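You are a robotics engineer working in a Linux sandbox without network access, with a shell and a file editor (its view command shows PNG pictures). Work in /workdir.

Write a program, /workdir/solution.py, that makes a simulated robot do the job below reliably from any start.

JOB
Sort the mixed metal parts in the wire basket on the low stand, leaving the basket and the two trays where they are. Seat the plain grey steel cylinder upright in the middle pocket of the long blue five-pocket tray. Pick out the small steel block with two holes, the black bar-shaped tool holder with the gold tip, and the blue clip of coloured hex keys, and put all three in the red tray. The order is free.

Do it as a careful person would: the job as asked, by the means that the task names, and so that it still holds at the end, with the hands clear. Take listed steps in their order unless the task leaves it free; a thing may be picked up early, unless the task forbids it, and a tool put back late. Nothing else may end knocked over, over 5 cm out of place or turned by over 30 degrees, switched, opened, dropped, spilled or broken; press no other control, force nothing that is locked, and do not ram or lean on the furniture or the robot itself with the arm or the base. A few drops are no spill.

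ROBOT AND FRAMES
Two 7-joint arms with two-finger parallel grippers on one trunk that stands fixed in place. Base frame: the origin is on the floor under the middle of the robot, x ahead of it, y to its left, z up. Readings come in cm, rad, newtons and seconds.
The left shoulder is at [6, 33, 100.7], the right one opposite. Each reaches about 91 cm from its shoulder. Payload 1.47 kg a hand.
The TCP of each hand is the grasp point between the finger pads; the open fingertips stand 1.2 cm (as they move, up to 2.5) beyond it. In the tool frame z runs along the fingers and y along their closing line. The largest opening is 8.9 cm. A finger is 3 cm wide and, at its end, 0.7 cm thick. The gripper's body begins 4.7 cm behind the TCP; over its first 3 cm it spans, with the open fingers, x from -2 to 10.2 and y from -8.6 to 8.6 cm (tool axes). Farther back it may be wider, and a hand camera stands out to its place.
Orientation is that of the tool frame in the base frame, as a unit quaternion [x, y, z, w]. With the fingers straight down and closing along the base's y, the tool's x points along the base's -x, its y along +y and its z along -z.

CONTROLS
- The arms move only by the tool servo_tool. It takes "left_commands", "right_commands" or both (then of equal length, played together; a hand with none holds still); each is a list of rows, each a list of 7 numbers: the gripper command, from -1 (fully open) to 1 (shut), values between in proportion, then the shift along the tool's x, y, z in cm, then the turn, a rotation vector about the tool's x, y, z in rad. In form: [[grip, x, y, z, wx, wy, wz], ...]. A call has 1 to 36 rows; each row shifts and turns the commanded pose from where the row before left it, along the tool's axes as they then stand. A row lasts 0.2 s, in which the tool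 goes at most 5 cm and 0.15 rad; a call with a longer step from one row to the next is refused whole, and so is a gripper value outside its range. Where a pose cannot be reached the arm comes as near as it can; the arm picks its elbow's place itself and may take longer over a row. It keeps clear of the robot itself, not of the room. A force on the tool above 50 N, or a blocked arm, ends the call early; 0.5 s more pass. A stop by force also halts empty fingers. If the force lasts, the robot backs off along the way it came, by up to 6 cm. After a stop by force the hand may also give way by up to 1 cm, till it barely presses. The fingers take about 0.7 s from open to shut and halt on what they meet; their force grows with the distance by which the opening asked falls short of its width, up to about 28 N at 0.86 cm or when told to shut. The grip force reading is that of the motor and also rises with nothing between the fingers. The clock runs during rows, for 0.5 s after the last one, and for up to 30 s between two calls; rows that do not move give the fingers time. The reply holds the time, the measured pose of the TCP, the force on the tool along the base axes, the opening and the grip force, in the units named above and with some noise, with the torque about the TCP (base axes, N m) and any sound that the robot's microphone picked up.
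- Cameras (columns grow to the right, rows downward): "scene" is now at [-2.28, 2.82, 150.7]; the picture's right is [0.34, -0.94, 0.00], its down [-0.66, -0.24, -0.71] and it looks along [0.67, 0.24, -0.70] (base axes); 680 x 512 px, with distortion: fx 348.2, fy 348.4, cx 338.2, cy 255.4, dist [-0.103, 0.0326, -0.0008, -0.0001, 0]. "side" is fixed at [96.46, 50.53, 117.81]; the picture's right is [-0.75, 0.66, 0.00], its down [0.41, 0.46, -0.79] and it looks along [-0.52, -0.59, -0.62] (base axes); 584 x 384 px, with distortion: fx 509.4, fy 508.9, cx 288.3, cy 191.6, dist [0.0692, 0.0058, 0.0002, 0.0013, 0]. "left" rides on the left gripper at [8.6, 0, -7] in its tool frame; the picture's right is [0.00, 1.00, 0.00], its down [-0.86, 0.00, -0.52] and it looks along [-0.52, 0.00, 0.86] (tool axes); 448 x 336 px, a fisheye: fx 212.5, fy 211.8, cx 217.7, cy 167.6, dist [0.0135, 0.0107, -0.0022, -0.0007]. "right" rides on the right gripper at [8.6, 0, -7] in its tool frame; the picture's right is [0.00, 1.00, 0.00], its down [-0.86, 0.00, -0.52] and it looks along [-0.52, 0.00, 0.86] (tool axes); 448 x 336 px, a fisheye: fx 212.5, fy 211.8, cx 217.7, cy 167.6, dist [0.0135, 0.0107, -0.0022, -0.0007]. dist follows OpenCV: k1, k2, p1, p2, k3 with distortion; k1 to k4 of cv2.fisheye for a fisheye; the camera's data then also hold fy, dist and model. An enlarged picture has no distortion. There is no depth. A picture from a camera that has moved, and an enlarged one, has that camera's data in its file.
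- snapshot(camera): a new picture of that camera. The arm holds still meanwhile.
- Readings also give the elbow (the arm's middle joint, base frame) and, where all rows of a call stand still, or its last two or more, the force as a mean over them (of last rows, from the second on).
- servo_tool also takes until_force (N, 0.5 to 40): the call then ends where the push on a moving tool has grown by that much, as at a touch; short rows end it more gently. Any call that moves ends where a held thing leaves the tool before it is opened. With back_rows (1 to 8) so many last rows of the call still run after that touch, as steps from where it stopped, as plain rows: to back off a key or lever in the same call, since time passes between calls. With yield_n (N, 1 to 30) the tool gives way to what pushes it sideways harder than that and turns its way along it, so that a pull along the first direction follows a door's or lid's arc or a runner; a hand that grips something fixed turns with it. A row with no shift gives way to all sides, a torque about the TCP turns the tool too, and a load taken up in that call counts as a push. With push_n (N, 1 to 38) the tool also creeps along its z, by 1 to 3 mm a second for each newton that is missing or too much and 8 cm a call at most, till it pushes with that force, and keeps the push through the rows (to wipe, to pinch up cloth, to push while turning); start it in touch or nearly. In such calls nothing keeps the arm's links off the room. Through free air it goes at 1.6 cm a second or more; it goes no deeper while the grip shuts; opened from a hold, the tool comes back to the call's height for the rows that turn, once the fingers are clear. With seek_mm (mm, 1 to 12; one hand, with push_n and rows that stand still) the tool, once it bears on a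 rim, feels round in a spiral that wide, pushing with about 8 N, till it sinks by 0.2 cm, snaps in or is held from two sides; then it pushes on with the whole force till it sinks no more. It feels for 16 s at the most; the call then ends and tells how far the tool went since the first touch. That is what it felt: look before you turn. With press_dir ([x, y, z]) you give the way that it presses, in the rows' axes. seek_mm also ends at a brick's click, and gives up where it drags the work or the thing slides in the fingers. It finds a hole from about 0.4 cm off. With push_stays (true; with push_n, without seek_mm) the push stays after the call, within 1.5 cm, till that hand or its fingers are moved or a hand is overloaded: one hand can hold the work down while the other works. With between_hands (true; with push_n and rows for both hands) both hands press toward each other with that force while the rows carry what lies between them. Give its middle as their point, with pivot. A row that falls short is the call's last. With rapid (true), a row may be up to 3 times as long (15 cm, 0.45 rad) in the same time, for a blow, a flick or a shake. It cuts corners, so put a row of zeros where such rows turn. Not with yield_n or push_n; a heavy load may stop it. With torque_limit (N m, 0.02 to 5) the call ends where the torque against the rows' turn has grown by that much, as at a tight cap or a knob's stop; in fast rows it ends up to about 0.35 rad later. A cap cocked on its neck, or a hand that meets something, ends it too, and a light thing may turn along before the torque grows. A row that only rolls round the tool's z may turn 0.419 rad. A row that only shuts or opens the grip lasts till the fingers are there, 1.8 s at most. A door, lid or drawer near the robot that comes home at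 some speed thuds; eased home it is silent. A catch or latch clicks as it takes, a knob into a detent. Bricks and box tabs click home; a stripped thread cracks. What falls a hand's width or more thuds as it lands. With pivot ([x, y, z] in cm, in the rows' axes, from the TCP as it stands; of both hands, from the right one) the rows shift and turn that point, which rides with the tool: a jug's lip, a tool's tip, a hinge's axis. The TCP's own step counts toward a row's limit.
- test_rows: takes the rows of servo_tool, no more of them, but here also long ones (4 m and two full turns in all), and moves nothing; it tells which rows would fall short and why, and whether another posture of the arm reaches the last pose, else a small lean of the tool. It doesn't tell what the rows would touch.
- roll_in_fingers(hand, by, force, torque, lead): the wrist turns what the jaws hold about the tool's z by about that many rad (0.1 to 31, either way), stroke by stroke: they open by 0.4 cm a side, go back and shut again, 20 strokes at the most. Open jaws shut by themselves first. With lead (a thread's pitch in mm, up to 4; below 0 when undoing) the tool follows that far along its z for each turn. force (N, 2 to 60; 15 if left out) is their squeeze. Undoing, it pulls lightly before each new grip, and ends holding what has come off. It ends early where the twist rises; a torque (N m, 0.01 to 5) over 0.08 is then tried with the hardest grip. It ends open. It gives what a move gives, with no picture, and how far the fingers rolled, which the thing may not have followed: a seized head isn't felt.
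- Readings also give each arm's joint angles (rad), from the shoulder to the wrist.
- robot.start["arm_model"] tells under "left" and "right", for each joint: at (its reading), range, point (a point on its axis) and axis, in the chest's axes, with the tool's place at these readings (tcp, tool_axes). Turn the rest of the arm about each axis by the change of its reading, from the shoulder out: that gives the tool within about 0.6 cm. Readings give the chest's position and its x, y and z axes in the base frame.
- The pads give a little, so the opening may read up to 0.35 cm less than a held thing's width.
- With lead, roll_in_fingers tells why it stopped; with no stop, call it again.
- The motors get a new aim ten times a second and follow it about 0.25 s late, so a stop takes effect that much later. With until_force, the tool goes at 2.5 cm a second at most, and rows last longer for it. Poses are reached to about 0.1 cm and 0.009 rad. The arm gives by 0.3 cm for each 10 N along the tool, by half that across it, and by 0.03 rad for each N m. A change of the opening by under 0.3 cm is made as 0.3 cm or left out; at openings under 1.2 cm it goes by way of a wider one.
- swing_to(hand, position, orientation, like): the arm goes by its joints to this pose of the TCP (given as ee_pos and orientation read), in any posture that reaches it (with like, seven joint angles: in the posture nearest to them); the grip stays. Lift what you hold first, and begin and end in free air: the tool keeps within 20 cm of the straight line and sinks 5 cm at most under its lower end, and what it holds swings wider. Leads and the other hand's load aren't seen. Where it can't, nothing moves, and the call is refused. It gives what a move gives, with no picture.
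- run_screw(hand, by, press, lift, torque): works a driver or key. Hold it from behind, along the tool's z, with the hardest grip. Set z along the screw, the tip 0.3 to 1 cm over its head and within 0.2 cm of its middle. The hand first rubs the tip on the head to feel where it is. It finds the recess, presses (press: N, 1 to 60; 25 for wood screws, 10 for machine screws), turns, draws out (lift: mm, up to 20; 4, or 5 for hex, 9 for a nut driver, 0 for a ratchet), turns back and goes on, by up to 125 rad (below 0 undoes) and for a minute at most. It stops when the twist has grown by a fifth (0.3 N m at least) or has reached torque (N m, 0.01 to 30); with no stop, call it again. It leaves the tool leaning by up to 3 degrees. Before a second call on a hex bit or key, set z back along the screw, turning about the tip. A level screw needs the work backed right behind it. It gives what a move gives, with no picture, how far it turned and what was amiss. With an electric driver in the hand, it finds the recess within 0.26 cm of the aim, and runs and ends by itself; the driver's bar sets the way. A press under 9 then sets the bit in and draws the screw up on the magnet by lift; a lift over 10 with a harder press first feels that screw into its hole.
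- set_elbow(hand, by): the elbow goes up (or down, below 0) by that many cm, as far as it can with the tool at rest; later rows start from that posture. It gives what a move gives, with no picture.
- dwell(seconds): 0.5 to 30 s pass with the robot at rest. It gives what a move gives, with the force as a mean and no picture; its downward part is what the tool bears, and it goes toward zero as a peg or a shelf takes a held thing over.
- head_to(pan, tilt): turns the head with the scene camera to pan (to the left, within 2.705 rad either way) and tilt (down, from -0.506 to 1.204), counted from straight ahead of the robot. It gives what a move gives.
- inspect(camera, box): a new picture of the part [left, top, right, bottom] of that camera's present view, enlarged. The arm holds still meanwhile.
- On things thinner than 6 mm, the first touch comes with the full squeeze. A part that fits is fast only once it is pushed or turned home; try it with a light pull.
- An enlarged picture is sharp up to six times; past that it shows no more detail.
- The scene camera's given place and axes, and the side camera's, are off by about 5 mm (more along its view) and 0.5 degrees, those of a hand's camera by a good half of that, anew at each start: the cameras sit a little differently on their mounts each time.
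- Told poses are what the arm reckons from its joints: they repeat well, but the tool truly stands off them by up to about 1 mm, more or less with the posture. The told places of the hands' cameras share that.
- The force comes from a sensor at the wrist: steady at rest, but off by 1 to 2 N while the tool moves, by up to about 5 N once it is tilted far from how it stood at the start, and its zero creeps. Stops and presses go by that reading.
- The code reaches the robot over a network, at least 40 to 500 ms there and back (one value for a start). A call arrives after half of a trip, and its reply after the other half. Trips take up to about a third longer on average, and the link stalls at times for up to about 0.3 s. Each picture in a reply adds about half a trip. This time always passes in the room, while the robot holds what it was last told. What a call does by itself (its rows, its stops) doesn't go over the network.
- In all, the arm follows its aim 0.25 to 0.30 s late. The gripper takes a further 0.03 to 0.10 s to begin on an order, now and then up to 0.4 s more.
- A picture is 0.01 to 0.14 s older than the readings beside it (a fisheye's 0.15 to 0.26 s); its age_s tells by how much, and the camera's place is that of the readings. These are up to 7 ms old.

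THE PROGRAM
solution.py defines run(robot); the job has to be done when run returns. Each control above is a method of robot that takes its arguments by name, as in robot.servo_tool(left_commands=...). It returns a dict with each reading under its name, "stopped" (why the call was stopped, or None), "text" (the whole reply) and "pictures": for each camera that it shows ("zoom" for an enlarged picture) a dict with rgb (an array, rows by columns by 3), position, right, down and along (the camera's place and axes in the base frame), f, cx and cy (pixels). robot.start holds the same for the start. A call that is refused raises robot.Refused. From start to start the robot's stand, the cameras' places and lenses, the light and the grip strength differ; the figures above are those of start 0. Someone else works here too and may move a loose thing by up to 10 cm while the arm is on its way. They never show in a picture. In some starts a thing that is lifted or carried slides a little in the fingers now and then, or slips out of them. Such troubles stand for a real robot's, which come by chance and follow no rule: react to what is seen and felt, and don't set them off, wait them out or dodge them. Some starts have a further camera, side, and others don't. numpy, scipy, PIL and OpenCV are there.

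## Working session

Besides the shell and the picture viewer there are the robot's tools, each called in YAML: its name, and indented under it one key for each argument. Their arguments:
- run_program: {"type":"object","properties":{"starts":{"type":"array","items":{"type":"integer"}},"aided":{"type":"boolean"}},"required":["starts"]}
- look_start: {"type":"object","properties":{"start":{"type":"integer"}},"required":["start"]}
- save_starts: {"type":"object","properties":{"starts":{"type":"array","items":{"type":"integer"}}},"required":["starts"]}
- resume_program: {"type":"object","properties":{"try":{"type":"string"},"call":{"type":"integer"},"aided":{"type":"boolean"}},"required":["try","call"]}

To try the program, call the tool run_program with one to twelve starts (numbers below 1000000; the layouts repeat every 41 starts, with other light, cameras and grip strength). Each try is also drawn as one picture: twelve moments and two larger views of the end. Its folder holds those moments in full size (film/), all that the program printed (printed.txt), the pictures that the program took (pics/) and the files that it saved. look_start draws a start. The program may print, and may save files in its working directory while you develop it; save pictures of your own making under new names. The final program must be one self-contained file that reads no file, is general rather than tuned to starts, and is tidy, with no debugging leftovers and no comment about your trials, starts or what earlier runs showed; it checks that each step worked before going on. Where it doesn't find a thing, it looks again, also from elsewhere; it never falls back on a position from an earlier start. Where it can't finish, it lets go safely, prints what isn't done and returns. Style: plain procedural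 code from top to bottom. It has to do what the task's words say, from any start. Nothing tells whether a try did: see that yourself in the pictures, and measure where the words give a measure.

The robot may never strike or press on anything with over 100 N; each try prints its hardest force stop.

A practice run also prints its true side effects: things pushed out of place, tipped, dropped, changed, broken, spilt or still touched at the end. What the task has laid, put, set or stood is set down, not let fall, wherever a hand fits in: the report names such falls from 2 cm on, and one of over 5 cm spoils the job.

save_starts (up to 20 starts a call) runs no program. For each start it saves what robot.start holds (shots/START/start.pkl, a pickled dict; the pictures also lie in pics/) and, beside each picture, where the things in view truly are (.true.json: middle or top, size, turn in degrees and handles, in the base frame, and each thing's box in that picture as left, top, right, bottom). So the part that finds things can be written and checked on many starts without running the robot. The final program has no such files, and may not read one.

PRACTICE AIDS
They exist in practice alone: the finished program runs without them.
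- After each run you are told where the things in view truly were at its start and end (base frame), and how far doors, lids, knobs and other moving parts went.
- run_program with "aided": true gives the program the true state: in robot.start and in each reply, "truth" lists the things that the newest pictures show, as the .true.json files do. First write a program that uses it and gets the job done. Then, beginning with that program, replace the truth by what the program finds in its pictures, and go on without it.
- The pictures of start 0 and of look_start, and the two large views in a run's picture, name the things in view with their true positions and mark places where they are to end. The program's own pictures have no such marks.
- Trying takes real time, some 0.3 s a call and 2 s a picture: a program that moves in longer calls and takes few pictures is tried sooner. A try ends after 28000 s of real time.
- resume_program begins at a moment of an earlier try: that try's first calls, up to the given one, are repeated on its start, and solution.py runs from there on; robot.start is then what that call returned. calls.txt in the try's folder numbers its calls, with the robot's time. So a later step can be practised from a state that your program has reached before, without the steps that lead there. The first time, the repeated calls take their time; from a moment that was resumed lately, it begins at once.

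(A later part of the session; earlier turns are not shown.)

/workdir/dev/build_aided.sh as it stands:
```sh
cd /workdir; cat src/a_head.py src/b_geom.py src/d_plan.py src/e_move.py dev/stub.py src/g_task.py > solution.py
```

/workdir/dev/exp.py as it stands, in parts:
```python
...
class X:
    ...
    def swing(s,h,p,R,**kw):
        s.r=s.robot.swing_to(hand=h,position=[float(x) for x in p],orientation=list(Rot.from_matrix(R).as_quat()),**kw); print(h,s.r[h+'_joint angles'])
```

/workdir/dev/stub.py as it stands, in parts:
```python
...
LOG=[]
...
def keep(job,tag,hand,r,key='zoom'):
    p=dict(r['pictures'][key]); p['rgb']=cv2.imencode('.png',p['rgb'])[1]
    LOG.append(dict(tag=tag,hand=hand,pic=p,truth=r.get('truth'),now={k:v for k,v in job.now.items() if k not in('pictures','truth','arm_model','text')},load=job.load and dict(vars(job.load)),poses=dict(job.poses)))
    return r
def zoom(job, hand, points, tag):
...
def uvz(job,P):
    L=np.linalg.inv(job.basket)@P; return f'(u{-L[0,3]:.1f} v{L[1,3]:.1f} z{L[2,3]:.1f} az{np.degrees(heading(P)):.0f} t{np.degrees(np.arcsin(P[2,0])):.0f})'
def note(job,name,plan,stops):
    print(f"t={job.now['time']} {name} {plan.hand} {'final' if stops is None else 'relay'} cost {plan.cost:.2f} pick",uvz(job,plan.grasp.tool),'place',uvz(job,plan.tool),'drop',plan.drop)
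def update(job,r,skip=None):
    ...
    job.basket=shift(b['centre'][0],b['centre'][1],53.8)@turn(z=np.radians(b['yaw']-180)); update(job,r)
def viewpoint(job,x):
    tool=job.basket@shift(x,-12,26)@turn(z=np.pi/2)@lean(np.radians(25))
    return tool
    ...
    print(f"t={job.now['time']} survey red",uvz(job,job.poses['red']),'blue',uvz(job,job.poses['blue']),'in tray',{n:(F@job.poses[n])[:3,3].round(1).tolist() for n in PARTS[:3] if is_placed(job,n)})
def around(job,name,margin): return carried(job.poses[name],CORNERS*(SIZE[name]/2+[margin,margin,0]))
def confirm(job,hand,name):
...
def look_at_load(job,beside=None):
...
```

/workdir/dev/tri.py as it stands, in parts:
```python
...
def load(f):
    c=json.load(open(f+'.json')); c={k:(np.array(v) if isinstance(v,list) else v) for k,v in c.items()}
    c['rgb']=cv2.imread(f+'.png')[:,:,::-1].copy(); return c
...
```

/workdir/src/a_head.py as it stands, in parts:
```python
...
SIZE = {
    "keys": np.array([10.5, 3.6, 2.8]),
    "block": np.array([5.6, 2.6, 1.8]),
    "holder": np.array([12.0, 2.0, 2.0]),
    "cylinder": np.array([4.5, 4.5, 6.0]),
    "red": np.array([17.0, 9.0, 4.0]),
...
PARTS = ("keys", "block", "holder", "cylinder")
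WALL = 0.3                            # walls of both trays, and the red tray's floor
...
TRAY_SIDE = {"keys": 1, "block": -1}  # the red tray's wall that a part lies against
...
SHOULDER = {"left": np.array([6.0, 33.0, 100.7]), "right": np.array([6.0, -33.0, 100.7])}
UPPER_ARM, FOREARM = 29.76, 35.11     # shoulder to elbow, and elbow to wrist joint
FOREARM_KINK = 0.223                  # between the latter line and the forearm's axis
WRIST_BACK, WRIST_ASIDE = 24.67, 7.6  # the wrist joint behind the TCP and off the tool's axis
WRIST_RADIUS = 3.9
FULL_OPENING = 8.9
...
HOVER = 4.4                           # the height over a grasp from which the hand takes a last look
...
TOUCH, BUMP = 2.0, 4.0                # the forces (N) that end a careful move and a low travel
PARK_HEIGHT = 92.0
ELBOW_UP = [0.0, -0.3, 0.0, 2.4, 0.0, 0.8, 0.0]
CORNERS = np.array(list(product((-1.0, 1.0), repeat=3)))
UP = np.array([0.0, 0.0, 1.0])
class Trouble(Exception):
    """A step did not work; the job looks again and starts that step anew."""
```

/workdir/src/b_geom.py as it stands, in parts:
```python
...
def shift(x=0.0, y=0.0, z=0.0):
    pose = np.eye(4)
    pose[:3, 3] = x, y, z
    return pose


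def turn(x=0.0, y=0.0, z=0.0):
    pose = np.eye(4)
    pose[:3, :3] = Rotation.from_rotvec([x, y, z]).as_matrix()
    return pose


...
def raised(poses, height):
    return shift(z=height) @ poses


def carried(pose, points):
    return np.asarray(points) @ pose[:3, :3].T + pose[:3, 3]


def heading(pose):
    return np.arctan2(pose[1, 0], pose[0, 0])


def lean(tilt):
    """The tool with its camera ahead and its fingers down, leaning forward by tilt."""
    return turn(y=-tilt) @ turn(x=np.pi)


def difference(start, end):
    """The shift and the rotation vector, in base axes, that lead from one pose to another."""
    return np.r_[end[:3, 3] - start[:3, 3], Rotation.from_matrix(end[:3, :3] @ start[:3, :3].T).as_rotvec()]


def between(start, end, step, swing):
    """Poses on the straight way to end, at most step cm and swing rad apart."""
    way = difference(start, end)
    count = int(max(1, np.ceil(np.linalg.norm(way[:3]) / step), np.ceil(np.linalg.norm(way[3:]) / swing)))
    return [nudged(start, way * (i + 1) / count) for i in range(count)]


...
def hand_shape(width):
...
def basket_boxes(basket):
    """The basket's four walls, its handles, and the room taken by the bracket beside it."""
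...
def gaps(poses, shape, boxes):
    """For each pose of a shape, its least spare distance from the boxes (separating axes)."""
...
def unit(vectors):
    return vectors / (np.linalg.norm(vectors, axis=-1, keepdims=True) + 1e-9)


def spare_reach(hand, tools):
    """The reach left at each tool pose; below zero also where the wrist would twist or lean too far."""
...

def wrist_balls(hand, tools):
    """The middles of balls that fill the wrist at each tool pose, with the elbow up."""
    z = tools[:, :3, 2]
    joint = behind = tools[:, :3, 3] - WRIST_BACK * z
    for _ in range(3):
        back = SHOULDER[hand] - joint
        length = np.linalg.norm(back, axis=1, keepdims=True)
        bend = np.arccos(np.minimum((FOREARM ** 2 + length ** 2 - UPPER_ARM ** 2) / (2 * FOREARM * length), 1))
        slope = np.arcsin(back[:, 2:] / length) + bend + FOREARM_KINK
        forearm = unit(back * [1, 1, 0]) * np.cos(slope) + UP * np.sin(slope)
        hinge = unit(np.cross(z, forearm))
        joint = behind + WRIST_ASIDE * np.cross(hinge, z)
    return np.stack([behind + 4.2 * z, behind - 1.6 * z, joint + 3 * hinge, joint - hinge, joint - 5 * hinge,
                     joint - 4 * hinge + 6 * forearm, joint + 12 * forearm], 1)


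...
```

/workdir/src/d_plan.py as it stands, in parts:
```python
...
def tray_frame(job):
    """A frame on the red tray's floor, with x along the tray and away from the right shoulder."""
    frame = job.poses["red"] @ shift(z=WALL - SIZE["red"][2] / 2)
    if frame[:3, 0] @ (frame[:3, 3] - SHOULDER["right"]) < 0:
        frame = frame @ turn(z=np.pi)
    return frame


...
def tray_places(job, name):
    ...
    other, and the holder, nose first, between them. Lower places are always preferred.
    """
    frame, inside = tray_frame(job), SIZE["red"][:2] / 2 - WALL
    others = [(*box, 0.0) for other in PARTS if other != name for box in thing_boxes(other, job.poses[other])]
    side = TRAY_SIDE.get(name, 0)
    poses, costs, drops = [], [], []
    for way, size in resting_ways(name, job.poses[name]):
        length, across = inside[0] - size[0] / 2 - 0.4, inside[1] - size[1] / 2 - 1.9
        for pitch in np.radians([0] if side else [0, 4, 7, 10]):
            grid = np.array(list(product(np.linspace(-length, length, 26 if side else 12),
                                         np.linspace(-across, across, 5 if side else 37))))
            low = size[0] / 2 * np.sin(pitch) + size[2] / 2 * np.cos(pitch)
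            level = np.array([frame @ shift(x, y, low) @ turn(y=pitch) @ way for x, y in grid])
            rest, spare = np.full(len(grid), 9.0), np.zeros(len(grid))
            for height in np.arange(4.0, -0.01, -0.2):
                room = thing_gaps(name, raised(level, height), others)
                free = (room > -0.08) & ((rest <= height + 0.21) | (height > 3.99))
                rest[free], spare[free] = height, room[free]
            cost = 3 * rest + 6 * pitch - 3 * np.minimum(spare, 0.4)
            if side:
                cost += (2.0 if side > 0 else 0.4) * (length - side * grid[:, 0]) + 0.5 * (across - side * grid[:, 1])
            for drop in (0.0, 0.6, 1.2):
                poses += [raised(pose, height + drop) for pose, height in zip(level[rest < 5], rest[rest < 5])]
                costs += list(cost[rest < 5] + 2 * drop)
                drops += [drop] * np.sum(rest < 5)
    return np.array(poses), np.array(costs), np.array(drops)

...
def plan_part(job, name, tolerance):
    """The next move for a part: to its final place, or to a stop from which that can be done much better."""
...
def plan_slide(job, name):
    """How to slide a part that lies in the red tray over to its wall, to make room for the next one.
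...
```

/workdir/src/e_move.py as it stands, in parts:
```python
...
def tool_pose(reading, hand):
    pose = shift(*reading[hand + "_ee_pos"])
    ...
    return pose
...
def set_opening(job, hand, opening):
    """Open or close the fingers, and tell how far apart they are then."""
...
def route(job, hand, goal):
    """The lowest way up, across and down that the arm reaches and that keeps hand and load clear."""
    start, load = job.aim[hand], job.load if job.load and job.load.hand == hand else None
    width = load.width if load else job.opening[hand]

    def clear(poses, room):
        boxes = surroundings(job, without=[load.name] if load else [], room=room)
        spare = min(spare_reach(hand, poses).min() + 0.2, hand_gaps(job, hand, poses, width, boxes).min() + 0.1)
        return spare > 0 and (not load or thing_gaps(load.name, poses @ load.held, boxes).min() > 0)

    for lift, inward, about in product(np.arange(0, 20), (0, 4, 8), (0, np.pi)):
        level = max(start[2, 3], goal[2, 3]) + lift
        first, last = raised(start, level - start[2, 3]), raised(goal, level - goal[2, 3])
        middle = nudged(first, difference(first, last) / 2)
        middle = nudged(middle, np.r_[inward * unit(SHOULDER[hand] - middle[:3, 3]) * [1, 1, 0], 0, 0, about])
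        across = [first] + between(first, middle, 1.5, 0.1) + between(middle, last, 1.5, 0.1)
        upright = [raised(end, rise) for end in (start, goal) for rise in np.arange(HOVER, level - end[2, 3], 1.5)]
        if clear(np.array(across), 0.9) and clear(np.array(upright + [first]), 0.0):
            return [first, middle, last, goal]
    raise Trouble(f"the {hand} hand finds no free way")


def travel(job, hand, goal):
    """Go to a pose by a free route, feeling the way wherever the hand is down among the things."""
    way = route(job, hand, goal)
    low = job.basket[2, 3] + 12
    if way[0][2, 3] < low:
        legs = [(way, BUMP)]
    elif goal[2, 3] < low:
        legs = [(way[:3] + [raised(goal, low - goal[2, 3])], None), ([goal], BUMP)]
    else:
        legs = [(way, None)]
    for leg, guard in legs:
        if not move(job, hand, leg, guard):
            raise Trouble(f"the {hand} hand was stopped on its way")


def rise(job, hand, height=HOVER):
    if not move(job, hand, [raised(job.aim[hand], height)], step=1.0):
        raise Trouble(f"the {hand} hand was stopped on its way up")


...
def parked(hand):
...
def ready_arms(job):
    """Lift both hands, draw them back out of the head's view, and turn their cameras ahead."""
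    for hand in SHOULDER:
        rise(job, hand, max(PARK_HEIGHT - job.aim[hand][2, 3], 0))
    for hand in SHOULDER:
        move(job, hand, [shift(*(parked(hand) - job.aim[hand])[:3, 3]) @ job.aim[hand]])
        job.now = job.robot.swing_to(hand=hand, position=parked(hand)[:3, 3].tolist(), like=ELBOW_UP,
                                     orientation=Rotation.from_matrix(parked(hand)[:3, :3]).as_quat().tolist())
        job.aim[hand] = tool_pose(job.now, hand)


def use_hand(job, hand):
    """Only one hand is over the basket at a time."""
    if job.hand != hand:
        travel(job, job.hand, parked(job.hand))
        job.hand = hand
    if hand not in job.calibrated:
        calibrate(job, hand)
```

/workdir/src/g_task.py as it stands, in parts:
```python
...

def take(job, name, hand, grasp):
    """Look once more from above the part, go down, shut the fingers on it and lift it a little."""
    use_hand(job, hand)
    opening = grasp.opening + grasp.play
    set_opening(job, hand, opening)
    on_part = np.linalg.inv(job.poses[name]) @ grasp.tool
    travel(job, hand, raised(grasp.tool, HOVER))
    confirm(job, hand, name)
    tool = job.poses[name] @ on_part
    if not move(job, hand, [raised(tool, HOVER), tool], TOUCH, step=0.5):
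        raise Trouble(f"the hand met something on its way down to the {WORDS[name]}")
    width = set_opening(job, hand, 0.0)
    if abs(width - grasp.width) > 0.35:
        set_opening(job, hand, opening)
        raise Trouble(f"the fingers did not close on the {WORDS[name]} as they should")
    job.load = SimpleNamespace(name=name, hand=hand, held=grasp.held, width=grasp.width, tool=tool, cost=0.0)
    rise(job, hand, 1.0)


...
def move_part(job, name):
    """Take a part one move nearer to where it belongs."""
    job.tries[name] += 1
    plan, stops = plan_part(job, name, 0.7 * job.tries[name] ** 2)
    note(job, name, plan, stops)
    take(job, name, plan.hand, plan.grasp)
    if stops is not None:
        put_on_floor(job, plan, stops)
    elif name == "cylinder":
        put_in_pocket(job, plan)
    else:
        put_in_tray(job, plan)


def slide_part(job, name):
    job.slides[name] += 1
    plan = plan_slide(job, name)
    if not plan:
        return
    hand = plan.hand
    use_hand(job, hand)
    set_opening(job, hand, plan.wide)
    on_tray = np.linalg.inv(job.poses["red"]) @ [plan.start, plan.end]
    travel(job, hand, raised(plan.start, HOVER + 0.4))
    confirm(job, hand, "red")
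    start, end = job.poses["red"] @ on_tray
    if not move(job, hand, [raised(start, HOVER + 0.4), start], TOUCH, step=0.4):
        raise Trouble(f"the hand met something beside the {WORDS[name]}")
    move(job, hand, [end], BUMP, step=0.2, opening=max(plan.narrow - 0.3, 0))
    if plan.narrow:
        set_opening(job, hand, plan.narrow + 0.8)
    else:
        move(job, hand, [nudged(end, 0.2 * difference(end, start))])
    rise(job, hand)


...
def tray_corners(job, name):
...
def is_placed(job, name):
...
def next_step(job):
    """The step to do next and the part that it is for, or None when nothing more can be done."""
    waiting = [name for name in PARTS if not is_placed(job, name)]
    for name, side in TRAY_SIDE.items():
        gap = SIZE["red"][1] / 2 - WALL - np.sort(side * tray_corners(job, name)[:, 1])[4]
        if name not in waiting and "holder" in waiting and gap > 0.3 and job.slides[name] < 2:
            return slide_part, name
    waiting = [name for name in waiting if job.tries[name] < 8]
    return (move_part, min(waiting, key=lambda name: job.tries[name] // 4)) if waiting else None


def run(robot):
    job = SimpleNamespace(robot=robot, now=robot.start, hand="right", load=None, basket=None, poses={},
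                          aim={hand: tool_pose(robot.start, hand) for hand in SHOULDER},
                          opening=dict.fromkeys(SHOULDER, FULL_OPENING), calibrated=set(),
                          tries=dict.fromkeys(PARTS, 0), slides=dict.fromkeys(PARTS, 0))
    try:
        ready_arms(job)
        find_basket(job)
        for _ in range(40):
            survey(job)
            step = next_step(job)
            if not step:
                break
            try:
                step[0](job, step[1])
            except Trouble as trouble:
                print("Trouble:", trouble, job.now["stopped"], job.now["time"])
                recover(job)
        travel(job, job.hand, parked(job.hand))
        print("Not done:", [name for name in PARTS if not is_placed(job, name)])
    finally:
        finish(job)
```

View /workdir/tmp/m.png

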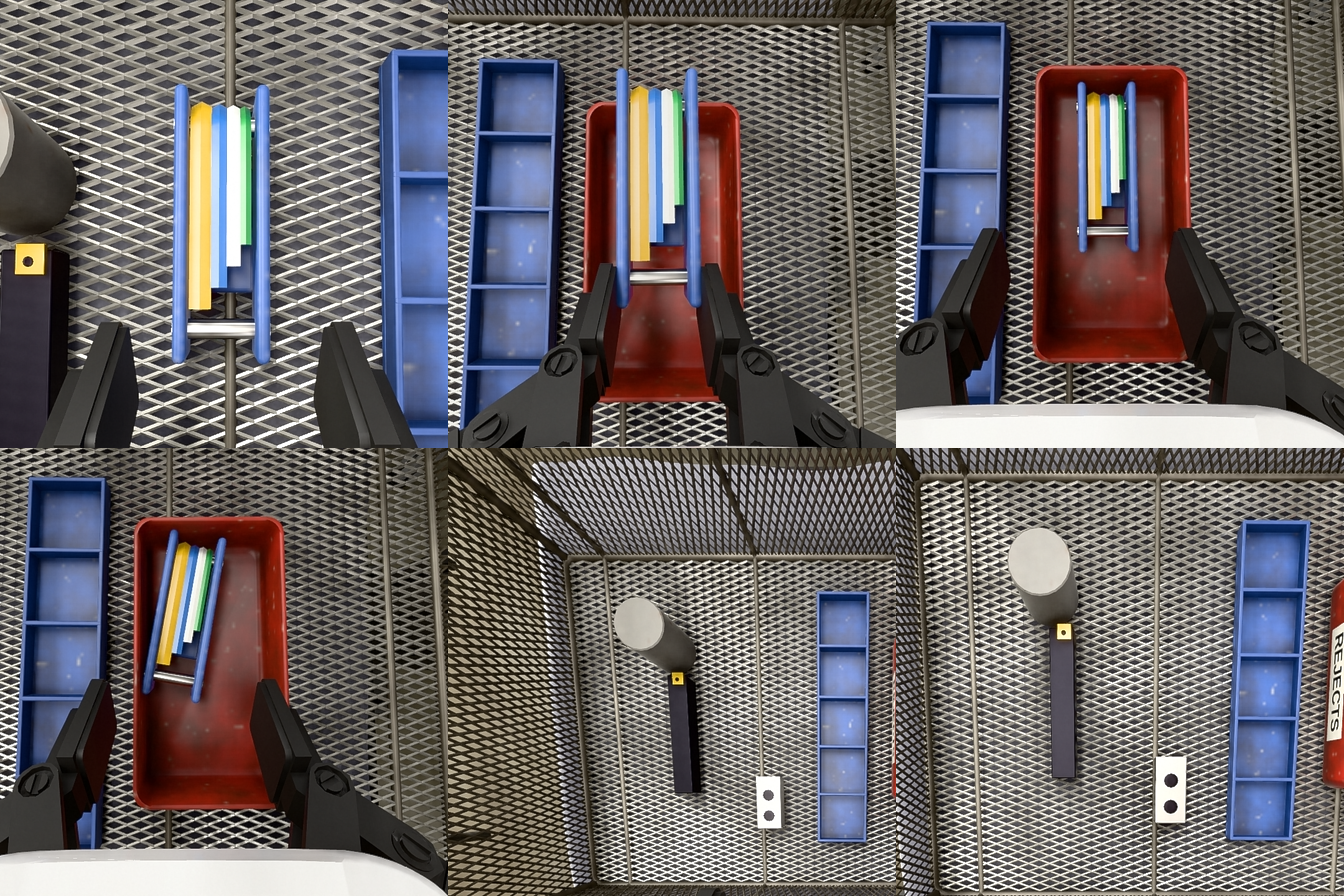

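```bash
cd /workdir; cp -r src tmp/src_v1; python3 - <<'EOF'
import re
p='src/b_geom.py'; s=open(p).read()
i=s.index('def wrist_balls')
s=s[:i]+'''def wrist_gaps(job, tools, joint, hinge, forearm):
    """The spare room between the wrist, taken as a few balls, and what stands up around the basket."""
    behind = tools[:, :3, 3] - WRIST_BACK * tools[:, :3, 2]
    balls = np.stack([behind + 4.2 * tools[:, :3, 2], behind - 1.6 * tools[:, :3, 2], joint + 3 * hinge, joint - hinge,
                      joint - 5 * hinge, joint - 4 * hinge + 6 * forearm, joint + 12 * forearm], 1)
    outside = [np.abs(carried(np.linalg.inv(pose), balls)) - half for pose, half in basket_boxes(job.basket)]
    return np.linalg.norm(np.maximum(outside, 0), axis=3).min((0, 2)) - WRIST_RADIUS - 0.5


def wrist_posture(hand, tools, swivel):
    """The wrist's joint, its hinge and the forearm's direction, with the elbow turned so far from straight up."""
    z = tools[:, :3, 2]
    joint = behind = tools[:, :3, 3] - WRIST_BACK * z
    for _ in range(4):
        back = SHOULDER[hand] - joint
        length = np.linalg.norm(back, axis=1, keepdims=True)
        bend = np.arccos(np.minimum((FOREARM ** 2 + length ** 2 - UPPER_ARM ** 2) / (2 * FOREARM * length), 1))
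        left = unit(np.cross(back, UP))
        elbow = np.cross(left, back / length) * np.cos(swivel) + left * np.sin(swivel)
        forearm = back / length * np.cos(bend + FOREARM_KINK) + elbow * np.sin(bend + FOREARM_KINK)
        hinge = unit(np.cross(z, forearm))
        joint = behind + WRIST_ASIDE * np.cross(hinge, z)
    return joint, hinge, forearm


def hand_gaps(job, hand, tools, width, boxes):
    """The spare room of the hand among the boxes, and of the wrist in the better of two postures."""
    tools = np.reshape(tools, (-1, 4, 4))
    wrist = np.maximum(*[wrist_gaps(job, tools, *wrist_posture(hand, tools, swivel)) for swivel in (0.0, 0.3)])
    return np.minimum(gaps(tools, hand_shape(width), boxes), wrist - 0.3)


# ---------------------------------------------------------------- the arm's joints


def arm_pose(job, hand, joints):
    """The tool's pose at these joint angles, the joints' points and axes, and how the joints move the tool."""
    model = job.robot.start["arm_model"][hand]
    points, axes = np.array([*model["point"], model["tcp"]]), np.array([*model["axis"], *model["tool_axes"]])
    for i, change in enumerate(joints - model["at"]):
        rotation = cv2.Rodrigues(axes[i] * change)[0]
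        points[i + 1:] = (points[i + 1:] - points[i]) @ rotation.T + points[i]
        axes[i + 1:] = axes[i + 1:] @ rotation.T
    points += job.robot.start["chest position"]
    tool = shift(*points[7])
    tool[:3, :3] = axes[7:].T
    return tool, points, axes, np.r_[np.cross(axes[:7], points[7] - points[:7]).T, axes[:7].T]


def joints_at(job, hand, joints, goal):
    """The joint angles at a pose near by: the arm gets there with the least turn of its joints."""
    for _ in range(2):
        tool, _, _, slopes = arm_pose(job, hand, joints)
        damping = np.diag([0.3] * 3 + [3e-5] * 3)
        joints = joints + slopes.T @ np.linalg.solve(slopes @ slopes.T + damping, difference(tool, goal))
    return joints


def arm_room(job, hand, joints, way):
    """The least spare room of the wrist as the arm goes through the poses of the way from these joint angles."""
    states = []
    for before, after in zip(way, way[1:]):
        for pose in between(before, after, 2.0, 0.1):
            joints = joints_at(job, hand, joints, pose)
            _, points, axes, _ = arm_pose(job, hand, joints)
            states.append((pose, points[5], axes[5], -axes[4]))
    return wrist_gaps(job, *map(np.array, zip(*states))).min()


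def postures(job, hand, joints):
    """Other joint angles for the same pose of the tool, with the elbow swung ever farther to either side."""
    tool = arm_pose(job, hand, joints)[0]
    found = []
    for sign in (1, -1):
        swung, direction = joints, sign * np.eye(7)[2]
        for count in range(1, 31):
            free = np.linalg.svd(arm_pose(job, hand, swung)[3])[2][-1]
            direction = free * np.sign(free @ direction)
            swung = joints_at(job, hand, swung + 0.1 * direction, tool)
            if count % 3 == 0 and abs(swung[2]) < 0.9 and np.abs(swung[[4, 6]]).max() < 2.6:
                found.append(swung)
    return found
'''
open(p,'w').write(s)

p='src/d_plan.py'; s=open(p).read()
s=s.replace('''        for pitch in np.radians([0] if side else [0, 4, 7, 10]):
            grid = np.array(list(product(np.linspace(-length, length, 26 if side else 12),
                                         np.linspace(-across, across, 5 if side else 37))))
            low = size[0] / 2 * np.sin(pitch) + size[2] / 2 * np.cos(pitch)
            level = np.array([frame @ shift(x, y, low) @ turn(y=pitch) @ way for x, y in grid])''','''        for pitch, yaw in np.radians([(0, 0)] if side else list(product((0, 5, 10), (0, -4, -8)))):
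            grid = np.array(list(product(np.linspace(-length, length, 26 if side else 6),
                                         np.linspace(-across, across, 5 if side else 37))))
            low = size[0] / 2 * np.sin(pitch) + size[2] / 2 * np.cos(pitch)
            turned = turn(z=yaw) @ turn(y=pitch) @ way
            level = np.array([frame @ shift(x, y, low) @ turned for x, y in grid])''')
s=s.replace("cost = 3 * rest + 6 * pitch - 3 * np.minimum(spare, 0.4)","cost = 3 * rest + 6 * pitch + abs(yaw) - 3 * np.minimum(spare, 0.4)")
open(p,'w').write(s)

p='src/e_move.py'; s=open(p).read()
s=s.replace('''        if clear(np.array(across), 0.9) and clear(np.array(upright + [first]), 0.0):
            return [first, middle, last, goal]''','''        way = [first, middle, last, goal]
        if clear(np.array(across), 0.9) and clear(np.array(upright + [first]), 0.0):
            if arm_room(job, hand, joints, [start] + way) > min(0.0, arm_room(job, hand, joints, [start] * 2) - 0.1):
                return way''')
s=s.replace('''    width = load.width if load else job.opening[hand]

''','''    width, joints = load.width if load else job.opening[hand], np.array(job.now[hand + "_joint angles"])

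''')
s=s.replace('''    if way[0][2, 3] < low:
        legs = [(way, BUMP)]''','''    if way[0][2, 3] < low:
        legs = [(way[:1], None), (way[1:], BUMP)]''')
s=s.replace('''def rise(job''','''def swing(job, hand, tool, like):
    job.now = job.robot.swing_to(hand=hand, position=tool[:3, 3].tolist(), like=list(map(float, like)),
                                 orientation=Rotation.from_matrix(tool[:3, :3]).as_quat().tolist())
    job.aim[hand] = tool_pose(job.now, hand)


def approach(job, hand, work):
    """Go to the first of the poses of some work; high above it, set the elbow so that the wrist stays clear in all."""
    gate = raised(work[0], job.basket[2, 3] + GATE_HEIGHT - work[0][2, 3])
    travel(job, hand, gate)
    joints = np.array(job.now[hand + "_joint angles"])
    options = [joints] + postures(job, hand, joints)
    rooms = np.array([arm_room(job, hand, option, [gate] + work) for option in options])
    best = np.argmax(np.minimum(rooms, 2.0) - [0.6 * abs(option[2]) + 0.3 * (option is not joints) for option in options])
    print('    posture', rooms.round(1), [round(o[2], 2) for o in options], best)
    if rooms[best] < 0:
        raise Trouble(f"the {hand} wrist would come too near the basket")
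    if best:
        swing(job, hand, gate, options[best])
    travel(job, hand, work[0])


def rise(job''')
s=s.replace('''        job.now = job.robot.swing_to(hand=hand, position=parked(hand)[:3, 3].tolist(), like=ELBOW_UP,
                                     orientation=Rotation.from_matrix(parked(hand)[:3, :3]).as_quat().tolist())
        job.aim[hand] = tool_pose(job.now, hand)
''','''        swing(job, hand, parked(hand), ELBOW_UP)
''')
open(p,'w').write(s)
p='src/a_head.py'; s=open(p).read()
s=s.replace("PARK_HEIGHT = 92.0\n","PARK_HEIGHT = 92.0\nGATE_HEIGHT = 22.0                    # over the basket's floor, where the elbow may swing\n")
open(p,'w').write(s)
EOF
cat > dev/offline.py <<'EOF'
import time,sys,pickle
import numpy as np
src=''.join(open(f'/workdir/src/{n}.py').read() for n in ('a_head','b_geom','d_plan'))
exec(src)
U=np.array([-1,1,0])/2**.5;V=np.array([1,1,0])/2**.5
ST={'A':(66.96,3.07),'B':(74.03,-4.0),'C':(74.03,3.07),'D':(70.495,-.465)}
START=pickle.load(open('/workdir/shots/2/start.pkl','rb'))
def mk(s):
    B=shift(*ST[s],53.8)@turn(z=np.radians(-45))   # x=-u, y=+v
    def P(u,v,n,alongv): return B@shift(-u,v,SIZE[n][2]/2)@turn(z=np.pi/2*alongv)
    return SimpleNamespace(robot=SimpleNamespace(start=START),basket=B,poses=dict(keys=P(7.04,5.97,'keys',0),blue=P(-.93,.41,'blue',1),red=P(-10.8,.5,'red',1),block=P(6.97,-8.03,'block',1),cylinder=P(16.97,8,'cylinder',0),holder=P(15.98,-1.0,'holder',1)))
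def uv(job,T):
    d=T[:3,3]-job.basket[:3,3]; return f'({d@U:.1f},{d@V:.1f},{d[2]:.1f}) az{np.degrees(heading(T)):.0f} tilt{np.degrees(np.arcsin(T[2,0])):.0f}'
def post(job,hand,work):
    q=np.array([0.162, -0.316, -0.154, 2.499, -0.059, 0.956, 0.049])*([1]*7 if hand=='left' else [-1,1,-1,1,-1,1,-1])
    gate = raised(work[0], job.basket[2, 3] + GATE_HEIGHT - work[0][2, 3])
    for T in between(arm_pose(job,hand,q)[0],gate,2,.1): q=joints_at(job,hand,q,T)
    o=[q]+postures(job,hand,q); r=np.array([arm_room(job,hand,x,[gate]+work) for x in o]); k=np.argsort([x[2] for x in o])
    print('      rooms now %.2f:%.1f |'%(q[2],r[0]),' '.join('%.2f:%.1f'%(o[i][2],r[i]) for i in k))
def show(job,name,pair,final):
    g=pair.grasp
    print(' ',name,pair.hand,'final' if final else 'relay',f'cost {pair.cost:.2f}/{g.cost:.2f} open {g.opening+getattr(g,'play',0):.1f} pick',uv(job,g.tool),f'reach {spare_reach(pair.hand,g.tool)[0]:.1f} held',g.held[:3,3].round(1),'place',uv(job,pair.tool),f'reach {spare_reach(pair.hand,pair.tool)[0]:.1f}','tray',(np.linalg.inv(tray_frame(job))@pair.pose)[:3,3].round(2),pair.drop)
if __name__=='__main__':
  for s in sys.argv[1]:
    job=mk(s); print(s)
    for name in PARTS:
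        for k in range(3):
            t=time.time(); pair,stops=plan_part(job,name,0.7); final=stops is None; show(job,name,pair,final); t1=time.time()
            post(job,pair.hand,[raised(pair.grasp.tool,HOVER),pair.grasp.tool,raised(pair.grasp.tool,HOVER),raised(pair.tool,HOVER),pair.tool]); print('      time',round(t1-t,1),round(time.time()-t1,1))
            job.poses[name]=raised(pair.pose,-pair.drop)
            if final: break
        if name in TRAY_SIDE:
            t=time.time(); q=plan_slide(job,name); print('   squeeze',q and (q.hand,round(q.cost,2),uv(job,q.start),round(q.wide,1),uv(job,q.end)),round(time.time()-t,1))
            if q: post(job,q.hand,[raised(q.start,HOVER),q.start,q.end])
            F=tray_frame(job); L=np.linalg.inv(F)@job.poses[name]; L[1,3]=TRAY_SIDE[name]*(4.2-SIZE[name][1]/2)
            if s=='C' and name=='keys': L=shift(0,-.7,0)@L@turn(z=-.14)
            job.poses[name]=F@L
EOF
(python3 dev/offline.py AB > tmp/o1.txt 2>&1 &) ; python3 dev/offline.py CD > tmp/o2.txt 2>&1; sleep 5; cat tmp/o1.txt tmp/o2.txt
```

```text
A
  keys left relay cost 0.28/0.13 open 5.2 pick (6.9,6.0,3.3) az-45 tilt0 reach 5.3 held [-0.1  0.   1.9] place (7.0,5.8,3.3) az-135 tilt-0 reach 5.4 tray [ 5.5 17.8  1.1] 0.0
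      rooms now 0.03:7.4 | -0.86:6.9 -0.68:7.1 -0.51:7.3 -0.33:7.4 -0.15:7.5 0.03:7.4 0.21:7.4 0.39:7.4 0.56:7.5 0.74:7.7
      time 2.8 0.2
  keys right final cost -0.69/0.35 open 5.2 pick (7.0,5.3,3.7) az45 tilt27 reach 2.7 held [-0.5  0.   2.3] place (-10.5,2.4,4.0) az45 tilt27 reach 0.8 tray [2.55 0.25 1.4 ] 0.0
      rooms now 0.29:-0.7 | -0.82:3.1 -0.64:3.1 -0.47:3.0 -0.32:2.9 -0.18:2.4 -0.05:1.7 0.07:1.0 0.18:0.2 0.29:-0.7 0.42:-1.5 0.56:-2.2 0.71:-2.8 0.87:-3.2
      time 1.7 0.2
   squeeze ('right', np.float64(-1.2), '(-9.3,2.2,3.4) az45 tilt23', np.float64(6.8), '(-8.2,2.2,3.4) az45 tilt23') 0.4
      rooms now 0.33:1.1 | -0.82:3.8 -0.63:3.8 -0.45:3.7 -0.28:3.7 -0.12:3.3 0.04:2.8 0.18:2.1 0.33:1.1 0.48:0.3 0.63:-0.4 0.79:-1.1
  block right final cost -0.17/0.48 open 4.2 pick (7.0,-8.2,3.0) az45 tilt8 reach 10.2 held [-0.1  0.   2.1] place (-11.8,-4.7,3.3) az45 tilt8 reach 1.6 tray [-5.  -1.   0.9] 0.0
      rooms now 0.35:-0.2 | -0.77:1.5 -0.61:1.2 -0.45:0.7 -0.29:0.3 -0.13:-0.0 0.03:-0.2 0.19:-0.3 0.35:-0.2 0.50:-0.1 0.66:-0.4 0.82:-0.7
      time 1.3 0.2
   squeeze ('right', np.float64(-1.19), '(-12.9,-5.3,3.5) az45 tilt23', np.float64(5.6), '(-13.9,-5.3,3.5) az45 tilt23') 0.5
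      rooms now 0.33:-4.4 | -0.74:1.3 -0.56:1.3 -0.39:1.0 -0.22:0.3 -0.07:-0.7 0.07:-1.8 0.21:-3.1 0.33:-4.4 0.45:-4.4 0.58:-4.4 0.71:-4.4 0.85:-4.4
  holder right final cost 2.12/1.22 open 3.6 pick (16.0,-4.4,3.2) az45 tilt15 reach 9.6 held [2.7 0.  3. ] place (-11.3,-4.3,5.1) az45 tilt5 reach 1.1 tray [-1.8  -0.51  2.03] 0.0
      rooms now 0.34:2.1 | -0.82:2.5 -0.66:2.7 -0.51:2.6 -0.36:2.4 -0.21:2.2 -0.08:2.0 0.06:2.0 0.20:2.0 0.34:2.1 0.48:2.1 0.63:1.8 0.79:1.5
      time 6.5 0.2
  cylinder left final cost 0.34/0.33 open 6.1 pick (17.0,8.0,4.8) az-45 tilt0 reach 13.2 held [0.  0.  1.8] place (-0.9,0.4,5.2) az-45 tilt-0 reach 1.0 tray [-0.09  9.87  3.1 ] 0.0
      rooms now -0.02:4.1 | -0.86:5.3 -0.70:5.1 -0.54:4.8 -0.37:4.6 -0.20:4.4 -0.02:4.1 0.15:3.9 0.32:3.3 0.49:3.0 0.66:3.0 0.82:3.2
      time 1.7 0.2
B
  keys left relay cost 0.50/0.25 open 5.2 pick (7.3,6.0,3.6) az-45 tilt15 reach 1.6 held [-0.3 -0.   2.2] place (8.6,5.8,3.6) az15 tilt15 reach 2.2 tray [ 5.5 19.3  1.1] 0.0
      rooms now 0.09:3.1 | -0.78:4.0 -0.60:3.8 -0.42:3.6 -0.25:3.4 -0.08:3.3 0.09:3.1 0.25:3.1 0.41:3.1 0.57:3.1 0.74:3.2
      time 2.6 0.2
  keys right final cost -0.10/0.88 open 5.2 pick (10.8,2.0,3.7) az15 tilt35 reach 5.5 held [ 2.5 -0.   4.6] place (-10.5,-1.6,4.0) az45 tilt35 reach 0.7 tray [2.55 0.25 1.4 ] 0.0
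      rooms now -0.07:-2.3 | -0.79:-1.7 -0.65:-1.4 -0.54:-0.5 -0.46:0.6 -0.39:0.4 -0.34:-0.5 -0.30:-1.2 -0.24:-1.7 -0.17:-2.0 -0.07:-2.3 0.06:-2.5 0.22:-2.6 0.40:-2.7 0.59:-2.9 0.78:-3.1
      time 1.5 0.2
   squeeze ('right', np.float64(-0.63), '(-9.3,-0.8,3.5) az45 tilt35', np.float64(6.8), '(-8.3,-0.8,3.5) az45 tilt35') 0.4
      rooms now 0.43:1.4 | -0.85:1.3 -0.66:1.3 -0.47:1.3 -0.28:1.3 -0.11:1.3 0.05:1.3 0.20:1.3 0.32:1.3 0.43:1.4 0.54:1.1 0.64:-0.0 0.76:-1.1 0.90:-1.9
  block right relay cost 0.54/0.43 open 4.2 pick (7.0,-7.8,3.3) az45 tilt0 reach 5.0 held [-0.2  0.   2.4] place (7.0,-4.3,3.3) az45 tilt-0 reach 1.8 tray [-5.  17.8  0.6] 0.0
      rooms now 0.32:8.6 | -0.75:8.6 -0.58:8.6 -0.40:8.6 -0.22:8.6 -0.04:8.6 0.14:8.6 0.32:8.6 0.50:8.6 0.68:8.6 0.85:8.6
      time 1.7 0.1
  block right final cost 0.14/0.77 open 4.2 pick (7.0,-5.1,3.2) az45 tilt23 reach 8.8 held [-0.4 -0.   2.4] place (-11.8,-5.1,3.5) az45 tilt23 reach 0.8 tray [-5.  -1.   0.9] 0.0
      rooms now 0.31:-1.7 | -0.81:1.9 -0.63:1.9 -0.46:1.9 -0.30:1.9 -0.15:1.4 -0.02:0.7 0.10:-0.0 0.21:-0.9 0.31:-1.7 0.42:-2.4 0.53:-3.0 0.65:-3.6 0.79:-4.0
      time 1.0 0.2
   squeeze ('right', np.float64(-0.16), '(-8.7,-5.3,3.5) az45 tilt19', 0.0, '(-11.1,-5.3,3.5) az45 tilt19') 0.4
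      rooms now 0.31:-0.9 | -0.88:2.5 -0.70:2.3 -0.52:2.0 -0.34:1.6 -0.17:1.1 -0.00:0.5 0.15:-0.2 0.31:-0.9 0.46:-1.5 0.61:-2.2 0.77:-2.7
  holder right final cost 2.50/1.68 open 3.6 pick (16.0,-5.6,3.3) az45 tilt27 reach 12.0 held [3.1 0.  4.1] place (-11.3,-5.4,5.4) az45 tilt17 reach 0.7 tray [-1.8  -0.51  2.03] 0.0
      rooms now 0.24:-1.9 | -0.76:2.2 -0.58:2.0 -0.41:1.8 -0.24:1.5 -0.11:1.0 -0.00:0.5 0.08:-0.1 0.14:-0.7 0.19:-1.3 0.24:-1.9 0.31:-2.4 0.39:-2.8 0.49:-3.1 0.63:-3.3 0.78:-3.5
      time 4.5 0.3
  cylinder right final cost 0.57/0.57 open 6.1 pick (17.0,8.0,5.2) az45 tilt31 reach 1.5 held [-1.1  0.   1.9] place (-0.9,0.4,5.6) az45 tilt31 reach 3.6 tray [-0.09  9.87  3.1 ] 0.0
      rooms now 0.29:3.3 | -0.80:0.4 -0.62:0.4 -0.45:0.4 -0.29:0.5 -0.16:0.7 -0.03:1.1 0.08:1.7 0.18:2.5 0.29:3.3 0.41:3.4 0.55:3.5 0.70:3.6 0.86:3.7
      time 1.5 0.2
C
  keys left relay cost 0.39/0.19 open 5.2 pick (7.3,6.0,3.5) az-45 tilt8 reach 1.8 held [-0.   0.   2.1] place (8.5,5.7,3.5) az45 tilt8 reach 1.7 tray [ 5.5 19.3  1.1] 0.0
      rooms now 0.04:6.3 | -0.86:7.0 -0.67:7.0 -0.49:6.8 -0.31:6.6 -0.13:6.4 0.04:6.3 0.22:6.2 0.39:6.2 0.57:6.2 0.74:6.2
      time 2.3 0.2
  keys right final cost 1.34/1.82 open 5.2 pick (8.5,0.1,3.7) az45 tilt35 reach 3.3 held [3.5 0.  5.2] place (-10.3,-2.8,4.0) az45 tilt35 reach 0.2 tray [2.55 0.5  1.4 ] 0.0
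      rooms now 0.28:-1.1 | -0.79:0.5 -0.61:0.5 -0.43:0.5 -0.26:0.5 -0.11:0.5 0.00:0.5 0.09:0.5 0.16:0.5 0.22:-0.1 0.28:-1.1 0.35:-1.9 0.44:-2.5 0.56:-3.0 0.71:-3.4 0.87:-3.7
      time 1.4 0.2
   squeeze ('right', np.float64(-0.08), '(-9.2,-2.3,4.5) az45 tilt35', np.float64(6.6), '(-8.2,-2.3,4.5) az45 tilt35') 0.4
      rooms now 0.41:1.1 | -0.83:1.7 -0.63:1.7 -0.44:1.7 -0.26:1.7 -0.10:1.7 0.06:1.7 0.19:1.7 0.30:1.7 0.41:1.1 0.51:-0.1 0.63:-1.2 0.75:-2.2 0.89:-2.9
  block left relay cost 0.54/0.43 open 4.2 pick (7.0,-7.8,3.3) az45 tilt0 reach 4.0 held [-0.2  0.   2.4] place (7.0,-4.3,3.3) az45 tilt-0 reach 3.0 tray [-5.  17.8  0.6] 0.0
      rooms now -0.02:5.3 | -0.74:5.9 -0.57:5.5 -0.39:5.3 -0.20:5.3 -0.02:5.3 0.16:5.5 0.34:5.7 0.52:6.0 0.70:6.2 0.87:6.4
      time 1.7 0.1
  block right final cost 2.22/0.89 open 4.2 pick (7.0,-5.1,3.3) az45 tilt27 reach 6.4 held [-0.5  0.   2.4] place (-11.8,-5.1,4.2) az45 tilt27 reach 0.3 tray [-5.  -1.   1.5] 0.6
      rooms now 0.29:-2.8 | -0.74:0.4 -0.56:0.4 -0.39:0.4 -0.24:0.4 -0.10:0.4 0.01:-0.2 0.11:-1.0 0.20:-1.9 0.29:-2.8 0.39:-3.5 0.50:-4.1 0.63:-4.3 0.78:-4.4
      time 1.0 0.2
   squeeze ('right', np.float64(0.21), '(-8.7,-5.3,3.5) az45 tilt27', 0.0, '(-11.1,-5.3,3.5) az45 tilt27') 0.3
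      rooms now 0.35:-1.1 | -0.75:0.4 -0.56:0.4 -0.38:0.4 -0.21:0.4 -0.06:0.4 0.09:0.4 0.22:-0.2 0.35:-1.1 0.48:-1.8 0.61:-2.5 0.75:-3.1
  holder left relay cost 0.49/0.33 open 3.6 pick (16.0,-1.2,3.4) az45 tilt0 reach 9.7 held [0.2 0.  2.4] place (11.5,1.3,3.4) az45 tilt-0 reach 4.9 tray [ 1.  22.3  0.7] 0.0
      rooms now -0.06:3.4 | -0.75:4.0 -0.58:3.8 -0.41:3.6 -0.23:3.5 -0.06:3.4 0.12:3.4 0.29:3.4 0.46:3.5 0.63:3.6 0.80:3.5
      time 5.0 0.1
  holder right final cost 3.04/1.76 open 3.6 pick (11.5,-2.7,3.3) az45 tilt35 reach 6.1 held [2.1 0.  4.3] place (-10.9,-5.0,5.3) az37 tilt25 reach 1.1 tray [-1.8  -0.58  2.03] 0.0
      rooms now 0.23:-1.3 | -0.83:1.6 -0.65:1.6 -0.46:1.6 -0.28:1.6 -0.13:1.6 -0.01:1.6 0.07:1.6 0.13:1.3 0.16:0.5 0.19:-0.4 0.23:-1.3 0.27:-2.0 0.33:-2.5 0.43:-2.9 0.56:-3.3 0.72:-3.5 0.89:-3.7
      time 3.9 0.3
  cylinder left final cost 0.55/0.50 open 6.1 pick (17.0,8.0,5.2) az45 tilt27 reach 10.5 held [-1. -0.  2.] place (-0.9,0.4,5.6) az15 tilt27 reach 1.1 tray [-0.09  9.87  3.1 ] 0.0
      rooms now -0.24:0.2 | -0.85:1.5 -0.75:1.6 -0.64:1.4 -0.52:0.8 -0.39:0.5 -0.24:0.2 -0.08:0.2 0.10:0.4 0.29:0.8 0.48:1.2 0.67:1.6 0.85:1.6
      time 2.0 0.2
D
  keys left relay cost 0.31/0.15 open 5.2 pick (7.3,6.0,3.3) az-45 tilt0 reach 1.3 held [ 0.2 -0.   1.9] place (7.0,6.2,3.3) az-135 tilt-0 reach 1.0 tray [ 5.5 17.8  1.1] 0.0
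      rooms now 0.04:7.4 | -0.89:7.0 -0.70:7.0 -0.52:7.1 -0.33:7.1 -0.14:7.2 0.04:7.4 0.23:7.5 0.41:7.7 0.60:7.9 0.79:8.2
      time 2.7 0.2
  keys right final cost -0.52/0.54 open 5.2 pick (7.0,4.1,3.7) az45 tilt35 reach 3.9 held [0.2 0.  3. ] place (-10.5,1.2,4.0) az45 tilt35 reach 0.9 tray [2.55 0.25 1.4 ] 0.0
      rooms now 0.29:-1.2 | -0.78:0.9 -0.59:1.0 -0.41:0.9 -0.24:0.7 -0.09:0.3 0.02:-0.1 0.11:-0.3 0.18:-0.4 0.24:-0.3 0.29:-1.2 0.36:-2.0 0.44:-2.7 0.55:-3.0 0.69:-3.2 0.85:-3.2
      time 1.6 0.2
   squeeze ('right', np.float64(-1.0), '(-9.3,1.3,3.5) az45 tilt31', np.float64(6.8), '(-8.3,1.3,3.5) az45 tilt31') 0.4
      rooms now 0.38:0.9 | -0.89:1.5 -0.70:1.5 -0.52:1.5 -0.33:1.4 -0.16:1.3 -0.01:1.2 0.13:1.1 0.26:1.0 0.38:0.9 0.49:-0.2 0.62:-1.0 0.75:-1.5
  block left relay cost 0.49/0.43 open 4.2 pick (7.0,-7.8,3.3) az45 tilt0 reach 5.3 held [-0.2  0.   2.4] place (7.0,-5.8,3.3) az45 tilt-0 reach 4.8 tray [-6.5 17.8  0.6] 0.0
      rooms now 0.01:5.2 | -0.88:6.0 -0.70:5.6 -0.53:5.3 -0.35:5.1 -0.17:5.1 0.01:5.2 0.19:5.4 0.37:5.7 0.54:5.8 0.72:5.9 0.89:6.1
      time 1.8 0.1
  block right final cost -0.05/0.60 open 4.2 pick (7.0,-6.2,3.2) az45 tilt15 reach 9.3 held [-0.4  0.   2.2] place (-11.8,-4.7,3.5) az45 tilt15 reach 1.3 tray [-5.  -1.   0.9] 0.0
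      rooms now 0.31:-2.7 | -0.89:1.7 -0.73:1.4 -0.56:1.0 -0.40:0.5 -0.25:-0.1 -0.10:-0.8 0.04:-1.5 0.18:-2.2 0.31:-2.7 0.45:-2.9 0.60:-2.9 0.74:-2.8 0.90:-2.7
      time 1.0 0.2
   squeeze ('right', np.float64(-1.19), '(-12.9,-5.3,3.5) az45 tilt23', np.float64(5.6), '(-13.8,-5.3,3.5) az45 tilt23') 0.3
      rooms now 0.33:-3.4 | -0.81:1.3 -0.62:1.1 -0.44:0.7 -0.27:0.2 -0.11:-0.5 0.05:-1.4 0.19:-2.4 0.33:-3.4 0.46:-4.4 0.60:-4.4 0.74:-4.4 0.89:-4.4
  holder right final cost 2.31/1.40 open 3.6 pick (16.0,-4.8,3.3) az45 tilt23 reach 11.4 held [2.6 0.  3.6] place (-11.3,-4.6,5.2) az45 tilt13 reach 1.6 tray [-1.8  -0.51  2.03] 0.0
      rooms now 0.25:-1.8 | -0.85:2.1 -0.68:2.0 -0.51:1.7 -0.36:1.2 -0.23:0.6 -0.11:-0.0 -0.02:-0.7 0.07:-1.2 0.16:-1.6 0.25:-1.8 0.35:-1.9 0.48:-1.9 0.62:-1.8 0.77:-1.7
      time 5.3 0.3
  cylinder left final cost 0.50/0.50 open 6.1 pick (17.0,8.0,5.1) az-45 tilt15 reach 13.3 held [-0.5  0.   2. ] place (-0.9,0.4,5.5) az-45 tilt15 reach 1.3 tray [-0.09  9.87  3.1 ] 0.0
      rooms now 0.07:-0.7 | -0.74:2.2 -0.57:2.2 -0.40:2.0 -0.24:1.3 -0.08:0.3 0.07:-0.7 0.20:-1.4 0.34:-2.0 0.47:-3.0 0.60:-3.6 0.73:-3.7 0.87:-3.5
      time 1.6 0.2
```

```bash
cd /workdir; python3 - <<'EOF'
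p='src/g_task.py'; s=open(p).read()
s=s.replace('''def take(job, name, hand, grasp):
    """Look once more from above the part, go down, shut the fingers on it and lift it a little."""
    use_hand(job, hand)
    opening = grasp.opening + grasp.play
    set_opening(job, hand, opening)
    on_part = np.linalg.inv(job.poses[name]) @ grasp.tool
    travel(job, hand, raised(grasp.tool, HOVER))
    confirm''','''def take(job, name, plan):
    """Look once more from above the part, go down, shut the fingers on it and lift it a little."""
    hand, grasp = plan.hand, plan.grasp
    use_hand(job, hand)
    opening = grasp.opening + grasp.play
    on_part = np.linalg.inv(job.poses[name]) @ grasp.tool
    above = raised(grasp.tool, HOVER)
    approach(job, hand, [above, grasp.tool, above, raised(plan.tool, HOVER), plan.tool], opening)
    confirm''')
s=s.replace('''    rise(job, hand, 1.0)
''','''    rise(job, hand, 1.8)
    look_at_load(job)
''')
s=s.replace("take(job, name, plan.hand, plan.grasp)","take(job, name, plan)")
s=s.replace('''    set_opening(job, hand, plan.wide)
    on_tray = np.linalg.inv(job.poses["red"]) @ [plan.start, plan.end]
    travel(job, hand, raised(plan.start, HOVER + 0.4))
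''','''    on_tray = np.linalg.inv(job.poses["red"]) @ [plan.start, plan.end]
    approach(job, hand, [raised(plan.start, HOVER + 0.4), plan.start, plan.end], plan.wide)
''')
s=s.replace("for _ in range(40):","for _ in range(14):")
s=s.replace("gap = SIZE[\"red\"][1] / 2 - WALL - np.sort(side * tray_corners(job, name)[:, 1])[4]","gap = SIZE[\"red\"][1] / 2 - WALL - np.max(side * tray_corners(job, name)[:, 1])")
open(p,'w').write(s)
p='src/e_move.py'; s=open(p).read()
s=s.replace("def approach(job, hand, work):","def approach(job, hand, work, opening):")
s=s.replace('''    travel(job, hand, gate)
    joints''','''    travel(job, hand, gate)
    if hand not in job.calibrated:
        calibrate(job, hand)
    set_opening(job, hand, opening)
    joints''')
s=s.replace('''        job.hand = hand
    if hand not in job.calibrated:
        calibrate(job, hand)
''','''        job.hand = hand
''')
open(p,'w').write(s)
p='dev/stub.py'; s=open(p).read()
i=s.index('def viewpoint'); j=s.index('def around')
s=s[:i]+'''def viewpoint(job,x,y=-12):
    tool=job.basket@shift(x,y,26)@turn(z=np.pi/2)@lean(np.radians(25))
    while spare_reach('right',tool)[0]<2: tool=shift(*unit(SHOULDER['right']-tool[:3,3])*[1,1,0])@tool
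    return tool
def calibrate(job,hand):
    set_opening(job,hand,FULL_OPENING)
    zoom(job,hand,carried(job.aim[hand],CORNERS*[2,5.6,2]),'fingers'); job.calibrated.add(hand)
def survey(job):
    hand='right'; use_hand(job,hand)
    for x in (6,-9):
        travel(job,hand,viewpoint(job,x))
        if x==6: set_opening(job,hand,FULL_OPENING)
        if hand not in job.calibrated: calibrate(job,hand)
        if len(LOG)<8: keep(job,'wide',hand,job.robot.snapshot(camera=hand),hand)
        for s in (1,-1):
            update(job,zoom(job,hand,carried(job.basket,CORNERS*[14,15,0]+[s*11,0,2]),'survey'))
    F=np.linalg.inv(tray_frame(job))
    print(f"t={job.now['time']} survey red",uvz(job,job.poses['red']),'blue',uvz(job,job.poses['blue']),'in tray',{n:(F@job.poses[n])[:3,3].round(1).tolist() for n in PARTS[:3] if is_placed(job,n)})
'''+s[j:]
s=s.replace("if 'leant'","if 'leant'")
s=s.replace("def note(job","""def watch(robot):
    class W:
        def __getattr__(s,k):
            f=getattr(robot,k)
            if k not in('servo_tool','swing_to'): return f
            def g(**kw):
                r=f(**kw)
                extra=[a for a in r if 'leant' in a or 'sound' in a or 'heard' in a or 'short' in a]
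                if extra: print('   !!',r['time'],[(a,r[a]) for a in extra])
                return r
            return g
    return W()
def note(job""")
open(p,'w').write(s)
p='src/g_task.py'; s=open(p).read()
s=s.replace("job = SimpleNamespace(robot=robot,","job = SimpleNamespace(robot=watch(robot),")
open(p,'w').write(s)
EOF
cat dev/build_aided.sh; sh dev/build_aided.sh; python3 -c "import ast;ast.parse(open('solution.py').read())"
```

```text
cd /workdir; cat src/a_head.py src/b_geom.py src/d_plan.py src/e_move.py dev/stub.py src/g_task.py > solution.py
```

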